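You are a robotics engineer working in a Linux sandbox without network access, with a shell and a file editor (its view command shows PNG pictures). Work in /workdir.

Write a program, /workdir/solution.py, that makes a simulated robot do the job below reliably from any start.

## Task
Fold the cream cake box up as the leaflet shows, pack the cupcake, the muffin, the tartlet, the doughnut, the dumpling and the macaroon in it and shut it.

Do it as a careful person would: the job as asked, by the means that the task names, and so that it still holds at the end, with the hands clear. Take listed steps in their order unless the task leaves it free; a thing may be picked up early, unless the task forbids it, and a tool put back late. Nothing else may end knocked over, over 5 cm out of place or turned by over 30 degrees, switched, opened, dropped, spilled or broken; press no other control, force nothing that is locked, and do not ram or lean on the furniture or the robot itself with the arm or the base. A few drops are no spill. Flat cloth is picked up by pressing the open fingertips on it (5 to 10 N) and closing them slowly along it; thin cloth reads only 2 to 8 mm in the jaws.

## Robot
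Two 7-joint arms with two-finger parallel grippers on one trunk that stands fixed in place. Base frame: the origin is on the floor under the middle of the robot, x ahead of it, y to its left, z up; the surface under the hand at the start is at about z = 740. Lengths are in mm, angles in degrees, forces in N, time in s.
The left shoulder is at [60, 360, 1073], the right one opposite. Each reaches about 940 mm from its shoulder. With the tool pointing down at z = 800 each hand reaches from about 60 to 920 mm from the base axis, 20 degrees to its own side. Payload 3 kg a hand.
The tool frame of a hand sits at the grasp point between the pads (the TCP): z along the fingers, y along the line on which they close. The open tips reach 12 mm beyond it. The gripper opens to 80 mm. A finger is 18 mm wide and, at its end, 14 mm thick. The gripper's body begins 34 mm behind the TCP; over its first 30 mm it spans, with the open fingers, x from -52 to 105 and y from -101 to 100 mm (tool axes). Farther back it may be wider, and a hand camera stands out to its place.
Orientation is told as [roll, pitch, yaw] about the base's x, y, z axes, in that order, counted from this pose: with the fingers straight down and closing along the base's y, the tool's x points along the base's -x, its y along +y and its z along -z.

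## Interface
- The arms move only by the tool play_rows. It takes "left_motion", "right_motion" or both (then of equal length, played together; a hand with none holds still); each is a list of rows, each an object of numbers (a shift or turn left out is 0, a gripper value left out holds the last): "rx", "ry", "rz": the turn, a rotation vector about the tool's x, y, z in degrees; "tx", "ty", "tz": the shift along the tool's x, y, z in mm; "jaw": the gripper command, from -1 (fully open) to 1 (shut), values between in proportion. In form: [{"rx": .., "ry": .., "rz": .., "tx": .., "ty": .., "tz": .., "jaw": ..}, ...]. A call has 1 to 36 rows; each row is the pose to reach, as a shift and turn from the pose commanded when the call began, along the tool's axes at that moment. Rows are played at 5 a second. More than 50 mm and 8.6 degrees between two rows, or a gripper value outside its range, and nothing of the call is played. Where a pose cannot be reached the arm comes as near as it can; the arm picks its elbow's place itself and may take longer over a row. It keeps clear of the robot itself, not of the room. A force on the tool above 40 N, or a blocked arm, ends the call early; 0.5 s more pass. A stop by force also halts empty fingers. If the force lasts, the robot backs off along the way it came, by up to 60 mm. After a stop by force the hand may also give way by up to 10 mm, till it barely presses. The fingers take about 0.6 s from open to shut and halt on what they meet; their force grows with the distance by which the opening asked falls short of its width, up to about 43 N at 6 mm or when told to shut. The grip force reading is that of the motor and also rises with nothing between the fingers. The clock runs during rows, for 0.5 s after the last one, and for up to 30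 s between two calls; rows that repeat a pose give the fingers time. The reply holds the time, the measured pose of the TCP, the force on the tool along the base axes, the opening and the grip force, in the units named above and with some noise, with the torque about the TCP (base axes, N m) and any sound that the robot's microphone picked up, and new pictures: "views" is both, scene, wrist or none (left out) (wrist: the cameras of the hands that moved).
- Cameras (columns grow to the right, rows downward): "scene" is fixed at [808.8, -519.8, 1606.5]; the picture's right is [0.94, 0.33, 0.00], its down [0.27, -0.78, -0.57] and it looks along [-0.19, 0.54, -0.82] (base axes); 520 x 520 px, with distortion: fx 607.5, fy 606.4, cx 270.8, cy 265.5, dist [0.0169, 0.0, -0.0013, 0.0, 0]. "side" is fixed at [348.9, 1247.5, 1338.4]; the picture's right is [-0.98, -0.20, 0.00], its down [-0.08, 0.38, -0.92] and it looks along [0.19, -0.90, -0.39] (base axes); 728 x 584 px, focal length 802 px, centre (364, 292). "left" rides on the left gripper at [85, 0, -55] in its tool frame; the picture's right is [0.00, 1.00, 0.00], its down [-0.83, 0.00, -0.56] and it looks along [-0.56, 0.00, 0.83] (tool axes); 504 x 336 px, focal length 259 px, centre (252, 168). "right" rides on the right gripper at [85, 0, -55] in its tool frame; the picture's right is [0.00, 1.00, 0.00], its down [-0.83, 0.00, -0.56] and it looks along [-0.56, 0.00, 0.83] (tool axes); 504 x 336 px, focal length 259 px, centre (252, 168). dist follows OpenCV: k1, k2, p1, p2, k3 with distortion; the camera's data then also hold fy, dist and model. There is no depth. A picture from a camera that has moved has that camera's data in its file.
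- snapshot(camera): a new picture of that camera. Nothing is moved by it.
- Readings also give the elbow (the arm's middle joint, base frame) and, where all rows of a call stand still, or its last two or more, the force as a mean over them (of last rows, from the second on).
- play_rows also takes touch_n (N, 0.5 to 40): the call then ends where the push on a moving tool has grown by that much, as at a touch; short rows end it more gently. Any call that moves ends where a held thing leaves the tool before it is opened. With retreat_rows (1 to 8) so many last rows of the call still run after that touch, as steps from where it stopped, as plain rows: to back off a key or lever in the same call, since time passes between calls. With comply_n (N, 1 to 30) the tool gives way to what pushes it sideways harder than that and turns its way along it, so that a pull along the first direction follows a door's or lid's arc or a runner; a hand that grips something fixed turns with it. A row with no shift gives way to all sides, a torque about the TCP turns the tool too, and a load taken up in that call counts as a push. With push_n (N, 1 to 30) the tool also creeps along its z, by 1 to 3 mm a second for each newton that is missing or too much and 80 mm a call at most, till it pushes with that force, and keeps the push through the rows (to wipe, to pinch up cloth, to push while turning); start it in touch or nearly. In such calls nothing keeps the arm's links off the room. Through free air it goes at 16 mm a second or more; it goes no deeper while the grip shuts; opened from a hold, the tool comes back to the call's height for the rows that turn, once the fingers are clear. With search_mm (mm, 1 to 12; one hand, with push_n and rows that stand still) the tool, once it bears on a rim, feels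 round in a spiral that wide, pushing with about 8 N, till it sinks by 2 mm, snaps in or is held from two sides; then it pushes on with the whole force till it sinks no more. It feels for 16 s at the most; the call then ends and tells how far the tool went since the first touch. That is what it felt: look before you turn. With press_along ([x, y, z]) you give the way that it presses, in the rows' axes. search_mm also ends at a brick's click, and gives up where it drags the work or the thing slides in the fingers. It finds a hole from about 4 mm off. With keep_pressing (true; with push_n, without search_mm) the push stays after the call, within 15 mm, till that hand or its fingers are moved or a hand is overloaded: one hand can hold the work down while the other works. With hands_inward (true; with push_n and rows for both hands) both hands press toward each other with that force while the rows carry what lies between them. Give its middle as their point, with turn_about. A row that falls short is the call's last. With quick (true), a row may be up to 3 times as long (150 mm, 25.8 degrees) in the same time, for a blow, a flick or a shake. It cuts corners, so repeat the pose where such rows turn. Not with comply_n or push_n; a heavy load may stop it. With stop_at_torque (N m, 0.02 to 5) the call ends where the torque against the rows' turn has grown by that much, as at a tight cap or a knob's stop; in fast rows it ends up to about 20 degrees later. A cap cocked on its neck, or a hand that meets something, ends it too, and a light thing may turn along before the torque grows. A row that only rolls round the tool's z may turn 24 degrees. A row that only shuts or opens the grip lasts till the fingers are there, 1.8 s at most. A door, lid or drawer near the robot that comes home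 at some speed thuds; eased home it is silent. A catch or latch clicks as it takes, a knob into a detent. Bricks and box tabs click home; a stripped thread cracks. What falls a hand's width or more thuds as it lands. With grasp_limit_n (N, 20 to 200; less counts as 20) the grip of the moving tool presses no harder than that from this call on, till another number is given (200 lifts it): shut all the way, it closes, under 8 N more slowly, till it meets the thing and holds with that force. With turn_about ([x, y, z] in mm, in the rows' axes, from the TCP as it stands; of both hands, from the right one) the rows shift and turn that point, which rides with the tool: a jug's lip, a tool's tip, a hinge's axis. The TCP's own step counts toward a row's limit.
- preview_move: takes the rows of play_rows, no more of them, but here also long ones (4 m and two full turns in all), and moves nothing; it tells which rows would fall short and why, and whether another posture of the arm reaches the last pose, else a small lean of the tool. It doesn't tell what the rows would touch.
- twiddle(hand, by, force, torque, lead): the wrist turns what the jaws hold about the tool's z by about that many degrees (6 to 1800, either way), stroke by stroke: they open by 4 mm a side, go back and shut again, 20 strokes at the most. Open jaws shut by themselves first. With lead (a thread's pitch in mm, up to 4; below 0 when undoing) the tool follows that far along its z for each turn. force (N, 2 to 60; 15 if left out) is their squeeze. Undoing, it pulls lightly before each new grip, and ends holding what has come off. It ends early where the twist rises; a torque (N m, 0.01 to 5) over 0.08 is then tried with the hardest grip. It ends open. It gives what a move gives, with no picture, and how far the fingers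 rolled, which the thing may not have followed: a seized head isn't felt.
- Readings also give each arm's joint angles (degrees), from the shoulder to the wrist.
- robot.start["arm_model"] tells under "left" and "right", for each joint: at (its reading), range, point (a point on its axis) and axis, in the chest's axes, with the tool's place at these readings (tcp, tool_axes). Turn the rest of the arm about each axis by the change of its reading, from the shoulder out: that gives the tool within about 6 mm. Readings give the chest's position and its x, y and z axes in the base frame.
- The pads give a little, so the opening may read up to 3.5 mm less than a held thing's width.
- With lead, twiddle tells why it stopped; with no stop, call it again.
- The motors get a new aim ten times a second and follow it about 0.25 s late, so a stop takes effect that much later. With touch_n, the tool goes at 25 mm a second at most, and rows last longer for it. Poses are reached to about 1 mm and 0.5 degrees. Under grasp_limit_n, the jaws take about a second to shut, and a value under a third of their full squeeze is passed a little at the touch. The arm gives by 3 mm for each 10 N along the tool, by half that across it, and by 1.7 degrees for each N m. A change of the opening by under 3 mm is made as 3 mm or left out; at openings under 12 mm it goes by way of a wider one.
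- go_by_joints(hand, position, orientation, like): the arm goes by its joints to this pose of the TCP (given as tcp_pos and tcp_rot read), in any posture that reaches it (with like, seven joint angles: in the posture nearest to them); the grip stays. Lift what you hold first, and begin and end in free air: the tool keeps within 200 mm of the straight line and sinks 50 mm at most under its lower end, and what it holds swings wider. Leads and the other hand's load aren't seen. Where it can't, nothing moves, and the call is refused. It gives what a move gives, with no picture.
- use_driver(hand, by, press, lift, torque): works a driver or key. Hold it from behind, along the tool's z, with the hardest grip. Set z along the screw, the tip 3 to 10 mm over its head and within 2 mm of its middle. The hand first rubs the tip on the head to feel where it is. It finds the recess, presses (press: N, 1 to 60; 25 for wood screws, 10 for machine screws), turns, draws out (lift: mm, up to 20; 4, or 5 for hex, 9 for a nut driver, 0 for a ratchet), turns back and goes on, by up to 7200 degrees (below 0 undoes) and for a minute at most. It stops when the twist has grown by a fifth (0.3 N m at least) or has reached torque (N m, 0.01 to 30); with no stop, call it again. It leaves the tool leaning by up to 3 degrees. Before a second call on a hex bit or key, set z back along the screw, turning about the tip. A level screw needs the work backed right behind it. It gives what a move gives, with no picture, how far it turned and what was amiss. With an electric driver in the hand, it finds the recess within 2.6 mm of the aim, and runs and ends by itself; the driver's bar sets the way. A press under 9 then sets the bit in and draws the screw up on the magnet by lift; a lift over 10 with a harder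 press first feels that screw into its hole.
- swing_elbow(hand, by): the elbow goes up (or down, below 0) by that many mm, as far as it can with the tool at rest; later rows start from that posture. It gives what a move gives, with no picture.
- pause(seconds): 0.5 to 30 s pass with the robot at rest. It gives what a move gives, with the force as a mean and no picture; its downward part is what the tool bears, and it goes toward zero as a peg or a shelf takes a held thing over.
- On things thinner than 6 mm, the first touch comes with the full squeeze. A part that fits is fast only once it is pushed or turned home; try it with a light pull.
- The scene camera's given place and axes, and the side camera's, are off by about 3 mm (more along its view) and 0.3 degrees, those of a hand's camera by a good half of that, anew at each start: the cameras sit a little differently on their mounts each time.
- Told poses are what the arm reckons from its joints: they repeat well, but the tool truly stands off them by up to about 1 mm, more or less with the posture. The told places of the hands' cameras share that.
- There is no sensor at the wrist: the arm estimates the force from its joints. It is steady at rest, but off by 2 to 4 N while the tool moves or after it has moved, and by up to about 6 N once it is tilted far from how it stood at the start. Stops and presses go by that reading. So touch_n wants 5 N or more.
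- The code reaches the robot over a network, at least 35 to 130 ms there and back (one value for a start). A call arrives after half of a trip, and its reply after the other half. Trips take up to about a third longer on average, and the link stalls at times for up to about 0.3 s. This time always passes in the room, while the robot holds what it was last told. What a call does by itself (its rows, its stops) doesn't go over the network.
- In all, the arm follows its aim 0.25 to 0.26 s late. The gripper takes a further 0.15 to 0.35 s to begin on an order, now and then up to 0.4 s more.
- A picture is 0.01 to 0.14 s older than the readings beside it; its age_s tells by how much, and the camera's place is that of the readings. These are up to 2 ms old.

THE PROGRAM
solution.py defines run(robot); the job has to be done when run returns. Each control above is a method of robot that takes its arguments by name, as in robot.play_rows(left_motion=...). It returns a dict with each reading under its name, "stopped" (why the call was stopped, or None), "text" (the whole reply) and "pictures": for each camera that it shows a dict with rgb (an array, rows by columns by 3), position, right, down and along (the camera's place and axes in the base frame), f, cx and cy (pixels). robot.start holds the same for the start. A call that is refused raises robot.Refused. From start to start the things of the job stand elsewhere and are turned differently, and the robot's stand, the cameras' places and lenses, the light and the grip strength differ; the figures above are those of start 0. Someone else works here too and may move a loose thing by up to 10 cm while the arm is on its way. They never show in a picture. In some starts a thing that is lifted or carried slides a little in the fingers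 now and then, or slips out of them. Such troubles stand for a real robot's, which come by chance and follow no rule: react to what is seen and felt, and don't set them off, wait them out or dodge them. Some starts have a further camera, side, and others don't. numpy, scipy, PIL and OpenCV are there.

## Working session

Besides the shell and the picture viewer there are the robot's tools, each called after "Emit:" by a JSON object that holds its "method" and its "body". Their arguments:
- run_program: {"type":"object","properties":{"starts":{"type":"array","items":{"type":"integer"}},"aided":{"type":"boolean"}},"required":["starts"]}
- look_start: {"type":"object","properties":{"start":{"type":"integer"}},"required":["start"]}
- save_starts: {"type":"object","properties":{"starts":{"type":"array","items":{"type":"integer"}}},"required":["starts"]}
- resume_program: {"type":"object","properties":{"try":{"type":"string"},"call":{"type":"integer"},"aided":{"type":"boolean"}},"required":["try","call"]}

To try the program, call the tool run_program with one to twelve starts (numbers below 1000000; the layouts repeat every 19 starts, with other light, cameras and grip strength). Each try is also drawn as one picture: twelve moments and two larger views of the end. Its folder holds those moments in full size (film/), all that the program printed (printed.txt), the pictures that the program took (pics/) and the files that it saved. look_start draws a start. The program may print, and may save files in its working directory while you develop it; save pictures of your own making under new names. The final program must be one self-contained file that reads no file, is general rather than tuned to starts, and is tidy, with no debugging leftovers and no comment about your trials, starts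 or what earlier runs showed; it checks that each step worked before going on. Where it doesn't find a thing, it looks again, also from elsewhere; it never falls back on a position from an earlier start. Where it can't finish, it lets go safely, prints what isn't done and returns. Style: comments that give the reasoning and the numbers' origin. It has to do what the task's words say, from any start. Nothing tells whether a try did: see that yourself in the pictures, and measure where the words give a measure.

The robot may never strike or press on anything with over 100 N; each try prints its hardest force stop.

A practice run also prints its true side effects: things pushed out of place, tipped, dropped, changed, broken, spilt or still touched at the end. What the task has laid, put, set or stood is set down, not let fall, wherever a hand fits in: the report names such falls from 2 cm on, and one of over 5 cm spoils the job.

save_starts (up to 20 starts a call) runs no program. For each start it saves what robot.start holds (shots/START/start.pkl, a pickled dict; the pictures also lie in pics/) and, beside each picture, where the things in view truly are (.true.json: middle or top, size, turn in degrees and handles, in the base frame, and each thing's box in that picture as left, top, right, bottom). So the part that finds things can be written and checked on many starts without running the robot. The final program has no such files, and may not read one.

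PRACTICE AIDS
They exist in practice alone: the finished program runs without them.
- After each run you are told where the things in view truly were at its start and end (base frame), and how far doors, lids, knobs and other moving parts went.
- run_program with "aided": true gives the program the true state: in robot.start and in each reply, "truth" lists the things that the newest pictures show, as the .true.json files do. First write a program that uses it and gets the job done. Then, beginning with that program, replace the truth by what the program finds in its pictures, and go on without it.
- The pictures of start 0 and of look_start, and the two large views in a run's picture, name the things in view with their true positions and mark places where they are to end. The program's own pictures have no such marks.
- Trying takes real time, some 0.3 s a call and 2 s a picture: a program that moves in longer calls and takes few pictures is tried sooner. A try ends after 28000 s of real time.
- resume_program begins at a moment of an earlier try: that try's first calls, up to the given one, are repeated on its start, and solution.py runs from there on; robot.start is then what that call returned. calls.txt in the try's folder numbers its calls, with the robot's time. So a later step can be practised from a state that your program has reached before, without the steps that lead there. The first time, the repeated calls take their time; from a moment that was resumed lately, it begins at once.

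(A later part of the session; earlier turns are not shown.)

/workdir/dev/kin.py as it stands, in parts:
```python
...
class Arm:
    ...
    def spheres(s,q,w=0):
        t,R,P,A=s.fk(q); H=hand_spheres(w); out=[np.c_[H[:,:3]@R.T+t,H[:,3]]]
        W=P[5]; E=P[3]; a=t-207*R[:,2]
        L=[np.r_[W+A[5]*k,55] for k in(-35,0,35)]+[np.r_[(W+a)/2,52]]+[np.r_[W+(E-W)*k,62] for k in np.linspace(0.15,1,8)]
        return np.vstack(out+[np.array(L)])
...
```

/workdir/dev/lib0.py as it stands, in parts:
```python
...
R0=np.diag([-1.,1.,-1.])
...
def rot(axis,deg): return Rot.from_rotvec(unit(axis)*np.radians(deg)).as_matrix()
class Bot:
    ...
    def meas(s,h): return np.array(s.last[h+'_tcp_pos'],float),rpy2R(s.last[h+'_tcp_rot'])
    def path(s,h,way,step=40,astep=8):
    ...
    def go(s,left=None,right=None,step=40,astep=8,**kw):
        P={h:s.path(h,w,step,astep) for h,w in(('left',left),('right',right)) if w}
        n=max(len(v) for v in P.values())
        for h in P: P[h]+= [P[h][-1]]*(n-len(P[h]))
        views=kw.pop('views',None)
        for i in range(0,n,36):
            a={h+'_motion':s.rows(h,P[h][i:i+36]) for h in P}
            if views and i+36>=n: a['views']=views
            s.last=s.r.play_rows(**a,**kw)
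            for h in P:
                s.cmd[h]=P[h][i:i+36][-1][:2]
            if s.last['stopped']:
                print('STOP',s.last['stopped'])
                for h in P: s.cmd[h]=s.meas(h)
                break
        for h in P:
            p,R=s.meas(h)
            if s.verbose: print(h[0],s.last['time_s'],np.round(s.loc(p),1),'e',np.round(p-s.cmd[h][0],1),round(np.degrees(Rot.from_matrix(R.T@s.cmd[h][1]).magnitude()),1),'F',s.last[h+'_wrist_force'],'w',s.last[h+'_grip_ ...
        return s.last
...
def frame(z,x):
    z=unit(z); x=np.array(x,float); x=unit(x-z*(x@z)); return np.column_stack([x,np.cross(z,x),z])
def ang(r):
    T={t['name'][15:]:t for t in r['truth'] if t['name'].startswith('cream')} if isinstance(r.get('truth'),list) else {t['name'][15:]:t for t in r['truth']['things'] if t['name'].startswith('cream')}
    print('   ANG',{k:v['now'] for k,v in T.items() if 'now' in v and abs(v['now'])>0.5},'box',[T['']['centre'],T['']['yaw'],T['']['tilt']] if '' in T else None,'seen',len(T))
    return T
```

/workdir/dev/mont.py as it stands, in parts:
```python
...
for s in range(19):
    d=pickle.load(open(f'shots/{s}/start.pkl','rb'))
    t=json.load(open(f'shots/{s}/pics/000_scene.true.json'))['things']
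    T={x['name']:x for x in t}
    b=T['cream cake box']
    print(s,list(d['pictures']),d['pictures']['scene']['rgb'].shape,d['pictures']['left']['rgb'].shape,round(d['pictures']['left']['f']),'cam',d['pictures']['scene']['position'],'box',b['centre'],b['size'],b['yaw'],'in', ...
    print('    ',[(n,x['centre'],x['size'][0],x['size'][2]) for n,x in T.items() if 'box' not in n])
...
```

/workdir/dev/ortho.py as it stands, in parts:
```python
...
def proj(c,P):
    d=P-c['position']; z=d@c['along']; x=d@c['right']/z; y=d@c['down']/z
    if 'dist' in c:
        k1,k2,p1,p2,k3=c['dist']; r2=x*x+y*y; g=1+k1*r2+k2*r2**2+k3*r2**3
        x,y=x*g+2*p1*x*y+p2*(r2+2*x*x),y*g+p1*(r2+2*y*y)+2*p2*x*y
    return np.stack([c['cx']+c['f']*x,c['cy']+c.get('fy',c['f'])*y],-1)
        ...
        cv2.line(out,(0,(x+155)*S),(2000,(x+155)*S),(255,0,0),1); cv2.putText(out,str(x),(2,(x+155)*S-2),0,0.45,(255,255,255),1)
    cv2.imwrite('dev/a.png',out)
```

Emit:
{"method": "resume_program", "body": {"try": "runs/004_start4", "call": 3, "aided": true}}

```text
start 4: the program ran to its end; ended at 66 s after 25 calls; force stops 0; side effects: order box is still touched; picture: runs/005_start4/film.png
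truly, at the start (base frame, mm): cream cake box middle [584.0, 150.0, 741.0], turned 0.0 degrees; cupcake middle [466.0, -120.0, 754.0], turned 124.0 degrees; cream cake box inside top [584.0, 152.0, 743.0], turned 0.0 degrees; muffin middle [565.0, -83.0, 755.0], turned 15.0 degrees; tartlet middle [477.0, -211.0, 752.0], turned -88.0 degrees; doughnut middle [648.0, -83.0, 754.0], turned 21.0 degrees; dumpling middle [593.0, -291.0, 755.0], turned -113.0 degrees; macaroon middle [612.0, -189.0, 755.0], turned -29.0 degrees; cream cake box left side middle [463.0, 151.0, 741.0], turned to 0.0 degrees (shut 90.0, open 0.0); cream cake box back wall middle [584.0, 249.0, 741.0], turned to -0.0 degrees (shut 90.0, open 0.0); cream cake box left back ear middle [464.0, 249.0, 741.0], turned to 0.0 degrees (shut 90.0, open 0.0); cream cake box front wall middle [583.0, 52.0, 741.0], turned to -0.0 degrees (shut 90.0, open 0.0); cream cake box left front ear middle [463.0, 51.0, 741.0], turned to -0.0 degrees (shut 90.0, open 0.0); cream cake box wall top middle [583.0, 27.0, 741.0], turned to -0.0 degrees (shut 90.0, open 0.0); cream cake box right side middle [704.0, 150.0, 741.0], turned to 0.0 degrees (shut 90.0, open 0.0); cream cake box inner wall middle [583.0, 3.0, 741.0], turned to 0.0 degrees (shut 90.0, open 0.0)
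truly, at the end (base frame, mm): cream cake box middle [588.0, 151.0, 741.0], turned -1.0 degrees; cupcake middle [466.0, -120.0, 754.0], turned 124.0 degrees; cream cake box inside top [588.0, 153.0, 743.0], turned -1.0 degrees; muffin middle [565.0, -83.0, 755.0], turned 15.0 degrees; tartlet middle [477.0, -211.0, 752.0], turned -88.0 degrees; doughnut middle [648.0, -83.0, 754.0], turned 21.0 degrees; dumpling middle [593.0, -291.0, 755.0], turned -113.0 degrees; macaroon middle [612.0, -189.0, 755.0], turned -29.0 degrees; cream cake box right side middle [708.0, 150.0, 742.0], turned to 1.3 degrees (shut 90.0, open 0.0); cream cake box left side middle [467.0, 153.0, 742.0], turned to 0.9 degrees (shut 90.0, open 0.0); cream cake box right front ear middle [707.0, 50.0, 742.0], turned to 0.0 degrees (shut 90.0, open 0.0); cream cake box front wall middle [587.0, 53.0, 742.0], turned to 0.1 degrees (shut 90.0, open 0.0); cream cake box left front ear middle [466.0, 52.0, 742.0], turned to -0.1 degrees (shut 90.0, open 0.0); cream cake box wall top middle [586.0, 28.0, 742.0], turned to -0.0 degrees (shut 90.0, open 0.0); cream cake box left back ear middle [468.0, 250.0, 742.0], turned to -0.0 degrees (shut 90.0, open 0.0); cream cake box right back ear middle [709.0, 248.0, 742.0], turned to 0.0 degrees (shut 90.0, open 0.0)
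truly, parts that move: cream cake box left side turns from 90 (shut) to 0 (open) degrees: 0 at the start, 0 to 2.8 on the way, 0.9 at the end; cream cake box back wall turns from 90 (shut) to 0 (open) degrees: -0 at the start, -0 to -0 on the way, -0 at the end; cream cake box left back ear turns from 90 (shut) to 0 (open) degrees: 0 at the start, 0 to 0 on the way, -0 at the end; cream cake box front wall turns from 90 (shut) to 0 (open) degrees: -0 at the start, -0 to 0.1 on the way, 0.1 at the end; cream cake box left front ear turns from 90 (shut) to 0 (open) degrees: -0 at the start, -0.1 to -0 on the way, -0.1 at the end; cream cake box wall top turns from 90 (shut) to 0 (open) degrees: -0 at the start, -0 to -0 on the way, -0 at the end; cream cake box right side turns from 90 (shut) to 0 (open) degrees: 0 at the start, 0 to 1.3 on the way, 1.3 at the end; cream cake box inner wall turns from 90 (shut) to 0 (open) degrees: 0 at the start, 0 to 0 on the way, 0 at the end
NG {'left side': 1.4} box [[586.0, 151.0, 741.0], 0.0, 0] seen 10
l 16.4 [-144.1   -9.8   29.6] e [ 0.2  0.2 -0. ] 0.1 F [-1.1, -0.5, -1.0] w 0.0
   ANG {'left side': 1.4} box [[586.0, 151.0, 741.0], 0.0, 0] seen 10
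l 17.3 [-156.    -9.7   25.6] e [0.  0.3 0.6] 0.1 F [-0.6, -1.1, -0.1] w 0.0
l 18.9 [-156.5  -10.5   12.8] e [-0.5 -0.5  0.1] 0.1 F [-0.6, -1.3, 0.2] w 0.0
l 21.5 [-147.7   -9.9   12.6] e [-1.7  0.1 -0.1] 0.1 F [-4.6, 0.4, 0.0] w 0.0
   ANG {} box [[586.0, 152.0, 742.0], 0.0, 0] seen 10
l 23.0 [-147.3   -9.8   16.4] e [-1.7  0.2 -1.6] 0.2 F [-4.7, 0.1, -1.1] w 0.0
   ANG {'left side': 2.8} box [[587.0, 152.0, 742.0], 0.0, 0] seen 10
l 24.6 [-142.5  -10.1   28.5] e [-0.1 -0.1 -0.3] 0.1 F [-0.7, -1.0, -0.5] w 0.0
   ANG {'left side': 0.8, 'right side': 1.1} box [[587.0, 151.0, 741.0], 0.0, 0] seen 10
l 25.6 [-155.6   -9.9   25. ] e [0.4 0.1 0. ] 0.1 F [-0.7, -0.7, 0.5] w 0.0
l 27.2 [-156.4  -10.6   12.8] e [-0.4 -0.6  0.1] 0.1 F [-0.8, 0.0, -0.4] w 0.0
l 30.1 [-147.2   -9.8   12.7] e [-3.2  0.2  0. ] 0.2 F [-8.1, -2.3, 1.2] w 0.0
   ANG {'right side': 1.1} box [[587.0, 151.0, 741.0], -1.0, 0] seen 10
l 31.7 [-146.3  -10.    16.6] e [-2.7  0.  -1.1] 0.3 F [-7.9, -0.3, -0.8] w 0.0
   ANG {'left side': 2.8, 'right side': 1.1} box [[588.0, 151.0, 742.0], -1.0, 0] seen 10
l 33.3 [-140.6   -9.6   27.7] e [ 0.   0.4 -0.2] 0.1 F [-1.8, -1.3, -0.3] w 0.0
   ANG {'left side': 0.9, 'right side': 1.3} box [[588.0, 151.0, 741.0], -1.0, 0] seen 10
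l 34.8 [-126.2  -10.4   38.3] e [-0.2 -0.4  0.6] 0.1 F [-1.1, -0.5, -0.3] w 0.0
   ANG {'left side': 0.9, 'right side': 1.3} box [[588.0, 151.0, 741.0], -1.0, 0] seen 10
l 36.2 [-108.2   -9.8   35.1] e [-0.2  0.2  0.1] 0.1 F [-1.0, -1.1, 0.5] w 0.0
   ANG {'left side': 0.9, 'right side': 1.3} box [[588.0, 151.0, 741.0], -1.0, 0] seen 10
l 38.6 [-150.2   -9.7   35.1] e [-0.2  0.3  0.1] 0.1 F [-1.1, -0.8, -0.1] w 0.0
   ANG {'left side': 0.9, 'right side': 1.3} box [[588.0, 151.0, 741.0], -1.0, 0] seen 10
   ANG {'left side': 0.9, 'right side': 1.3} box [[588.0, 151.0, 741.0], -1.0, 0] seen 10
l 52.2 [-98.8 -10.   35.5] e [-14.8   0.    0.5] 0.1 F [-2.0, -1.1, -0.2] w 0.0
   ANG {'left side': 0.9, 'right side': 1.3} box [[588.0, 151.0, 741.0], -1.0, 0] seen 10
l 55.6 [-164.2   -9.9   35.4] e [-14.2   0.1   0.4] 0.1 F [-1.9, -1.4, -1.3] w 0.0
   ANG {'right side': 1.3, 'left side': 0.9} box [[588.0, 151.0, 741.0], -1.0, 0] seen 10
   ANG {'right side': 1.3, 'left side': 0.9} box [[588.0, 151.0, 741.0], -1.0, 0] seen 10
```

```bash
cd /workdir; head -4 runs/005_start4/printed.txt; python3 - <<'E'
s=open('dev/lib0.py').read()
s=s.replace("""            if s.last['stopped']:""","""            ex=[l for l in s.last['text'].split('\\n') if not l.startswith(('time_s','left_','right_','chest','left joints','right joints'))]
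            if ex: print('  TXT',ex)
            for h in P:
                if np.linalg.norm(s.meas(h)[0]-s.cmd[h][0])>9 and np.linalg.norm(s.last[h+'_wrist_force'])<6: print('  SHORT',h,np.round(s.meas(h)[0]-s.cmd[h][0],1)); s.cmd[h]=s.meas(h)
            if s.last['stopped']:""")
s=s.replace("""                print('STOP',s.last['stopped'])\n""","""                print('STOP',s.last['stopped'][:110])\n""")
open('dev/lib0.py','w').write(s)
E
cat > dev/e3.py <<'E'
def run(robot):
    b=Bot(robot)
    c=np.array([584,150,740.]); Q=np.eye(3)
    B=lambda u,v,z: c+Q@[u,v,z]
    b.loc=lambda p:Q.T@(p-c)
    Rr=Q@frame([-0.2,0.1,-1],[-0.1,-1,0])
    b.go(right=[(B(75,-30,8),Rr,1)]*2,step=2)
    v=-10; u0=0
    for ov,tilt,dz in ((3,0,0),(3,4,0),(5,4,0)):
        Rl=Q@rot([0,1,0],-tilt)@R0
        P=lambda u,z:B(u+u0,v,z+dz)-Rl@[-8.75,0,12]+[0,0,17.5*np.sin(np.radians(tilt))]
        b.verbose=False
        b.go(left=[(P(-146,13),Rl,1)],step=10)
        b.verbose=True
        b.go(left=[(P(-144,0),Rl,1)],step=2)
        def arc(a,L=42-ov):
            a=np.radians(a); return P(-99-L*np.cos(a),min(L*np.sin(a),20))
        r=b.go(left=[(arc(a),Rl,1) for a in (0,0,15,30,45)],views='wrist'); T=ang(r)
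        u0=T['']['centre'][0]-584
        if T['left side']['now']>10: break
    else: return
    r=b.go(left=[(P(-99,22),Rl,1)],step=5,views='both'); ang(r)
    r=b.go(left=[(P(-145,22),Rl,1)],step=5,views='wrist'); ang(r)
    robot.pause(seconds=10); ang(robot.snapshot(camera='left'))
    r=b.go(left=[(P(-75,22),Rl,1)],step=5,views='wrist'); ang(r)
    r=b.go(left=[(P(-145,22),Rl,1)],step=5,views='wrist'); ang(r)
    robot.pause(seconds=10); ang(robot.snapshot(camera='left'))
E
cat dev/lib0.py dev/e3.py > solution.py
```

```text
r 8.0 [ 75.6 -29.4  16.1] e [0.6 0.6 8.1] 0.3 F [-5.2, -4.7, 15.9] w 0.0
l 9.3 [-156.   -10.1   25. ] e [ 0.  -0.1  0. ] 0.1 F [-1.2, -0.6, -0.3] w 0.0
l 11.0 [-156.    -9.7   13.1] e [0.  0.3 0.4] 0.1 F [-1.0, 0.0, -1.0] w 0.0
l 13.2 [-148.7  -10.2   12.9] e [-0.7 -0.2  0.2] 0.0 F [-3.9, 0.3, 0.4] w 0.0
```

Emit:
{"method": "resume_program", "body": {"try": "runs/004_start4", "call": 3, "aided": true}}

```text
start 4: the program ran to its end; ended at 22 s after 10 calls; force stops 1, the hardest at 40 N; side effects: order box is still touched; picture: runs/006_start4/film.png
truly, at the start (base frame, mm): cream cake box middle [584.0, 150.0, 741.0], turned 0.0 degrees; cupcake middle [466.0, -120.0, 754.0], turned 124.0 degrees; cream cake box inside top [584.0, 152.0, 743.0], turned 0.0 degrees; muffin middle [565.0, -83.0, 755.0], turned 15.0 degrees; tartlet middle [477.0, -211.0, 752.0], turned -88.0 degrees; doughnut middle [648.0, -83.0, 754.0], turned 21.0 degrees; dumpling middle [593.0, -291.0, 755.0], turned -113.0 degrees; macaroon middle [612.0, -189.0, 755.0], turned -29.0 degrees; cream cake box left side middle [463.0, 151.0, 741.0], turned to 0.0 degrees (shut 90.0, open 0.0); cream cake box back wall middle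 [584.0, 249.0, 741.0], turned to -0.0 degrees (shut 90.0, open 0.0); cream cake box left back ear middle [464.0, 249.0, 741.0], turned to 0.0 degrees (shut 90.0, open 0.0); cream cake box front wall middle [583.0, 52.0, 741.0], turned to -0.0 degrees (shut 90.0, open 0.0); cream cake box left front ear middle [463.0, 51.0, 741.0], turned to -0.0 degrees (shut 90.0, open 0.0); cream cake box wall top middle [583.0, 27.0, 741.0], turned to -0.0 degrees (shut 90.0, open 0.0); cream cake box right side middle [704.0, 150.0, 741.0], turned to 0.0 degrees (shut 90.0, open 0.0); cream cake box inner wall middle [583.0, 3.0, 741.0], turned to 0.0 degrees (shut 90.0, open 0.0)
truly, at the end (base frame, mm): cream cake box middle [588.0, 152.0, 741.0], turned -1.0 degrees; cupcake middle [466.0, -120.0, 754.0], turned 124.0 degrees; cream cake box inside top [588.0, 154.0, 743.0], turned -1.0 degrees; muffin middle [565.0, -83.0, 755.0], turned 15.0 degrees; tartlet middle [477.0, -211.0, 752.0], turned -88.0 degrees; doughnut middle [648.0, -83.0, 754.0], turned 21.0 degrees; dumpling middle [593.0, -291.0, 755.0], turned -113.0 degrees; macaroon middle [612.0, -189.0, 755.0], turned -29.0 degrees; cream cake box left side middle [468.0, 154.0, 742.0], turned to 0.7 degrees (shut 90.0, open 0.0); cream cake box right side middle [709.0, 150.0, 742.0], turned to 0.0 degrees (shut 90.0, open 0.0); cream cake box right front ear middle [707.0, 50.0, 742.0], turned to 0.0 degrees (shut 90.0, open 0.0); cream cake box left front ear middle [466.0, 54.0, 742.0], turned to 0.0 degrees (shut 90.0, open 0.0); cream cake box front wall middle [587.0, 54.0, 742.0], turned to 0.0 degrees (shut 90.0, open 0.0); cream cake box left back ear middle [470.0, 252.0, 742.0], turned to 0.0 degrees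 (shut 90.0, open 0.0); cream cake box wall top middle [587.0, 29.0, 742.0], turned to -0.0 degrees (shut 90.0, open 0.0); cream cake box right back ear middle [710.0, 248.0, 742.0], turned to 0.0 degrees (shut 90.0, open 0.0)
truly, parts that move: cream cake box left side turns from 90 (shut) to 0 (open) degrees: 0 at the start, 0 to 1.4 on the way, 0.7 at the end; cream cake box back wall turns from 90 (shut) to 0 (open) degrees: -0 at the start, -0 to -0 on the way, -0 at the end; cream cake box left back ear turns from 90 (shut) to 0 (open) degrees: 0 at the start, 0 to 0 on the way, 0 at the end; cream cake box front wall turns from 90 (shut) to 0 (open) degrees: -0 at the start, -0 to -0 on the way, 0 at the end; cream cake box left front ear turns from 90 (shut) to 0 (open) degrees: -0 at the start, -0 to -0 on the way, 0 at the end; cream cake box wall top turns from 90 (shut) to 0 (open) degrees: -0 at the start, -0 to -0 on the way, -0 at the end; cream cake box right side turns from 90 (shut) to 0 (open) degrees: 0 at the start, 0 to 0 on the way, 0 at the end; cream cake box inner wall turns from 90 (shut) to 0 (open) degrees: 0 at the start, 0 to 0 on the way, 0 at the end
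r 8.0 [ 75.6 -29.4  16.1] e [0.6 0.6 8.1] 0.3 F [-5.2, -4.7, 15.9] w 0.0
l 11.4 [-152.5  -10.2   12.6] e [ 0.2 -0.2  0.6] 0.1 F [-1.5, -0.4, 0.4] w 0.0
l 13.0 [-135.3   -9.9   32.1] e [0.  0.1 0.1] 0.1 F [-1.4, 0.3, 0.0] w 0.0
   ANG {'left side': 1.3} box [[587.0, 151.0, 741.0], 0.0, 0] seen 10
l 16.1 [-150.7  -10.4   13.1] e [-0.1 -0.4  0.5] 0.2 F [-1.8, -0.6, 1.2] w 0.0
l 17.7 [-132.8  -10.3   33.1] e [ 0.3 -0.3  0.5] 0.3 F [-1.1, -1.2, -1.1] w 0.0
   ANG {'left side': 1.4} box [[588.0, 152.0, 741.0], -1.0, 0] seen 10
l 20.6 [-149.9  -10.1   13.3] e [-0.3 -0.1  0.7] 0.2 F [-0.6, -0.8, 0.6] w 0.0
  TXT ['stops so far: 1, the hardest at 40 N', 'stopped in row 2 (left hand): the force on the tool passed its limit at 40 N (the readings are from after the stop); the commanded pose is now the measured one']
  SHORT left [-16.5   0.4 -19.6]
STOP stopped in row 2 (left hand): the force on the tool passed its limit at 40 N (the readings are from after the 
l 21.5 [-147.2   -9.6   13. ] e [0. 0. 0.] 0.0 F [0.0, -1.2, 1.3] w 8.9
   ANG {'left side': 0.7} box [[588.0, 152.0, 741.0], -1.0, 0] seen 10
```

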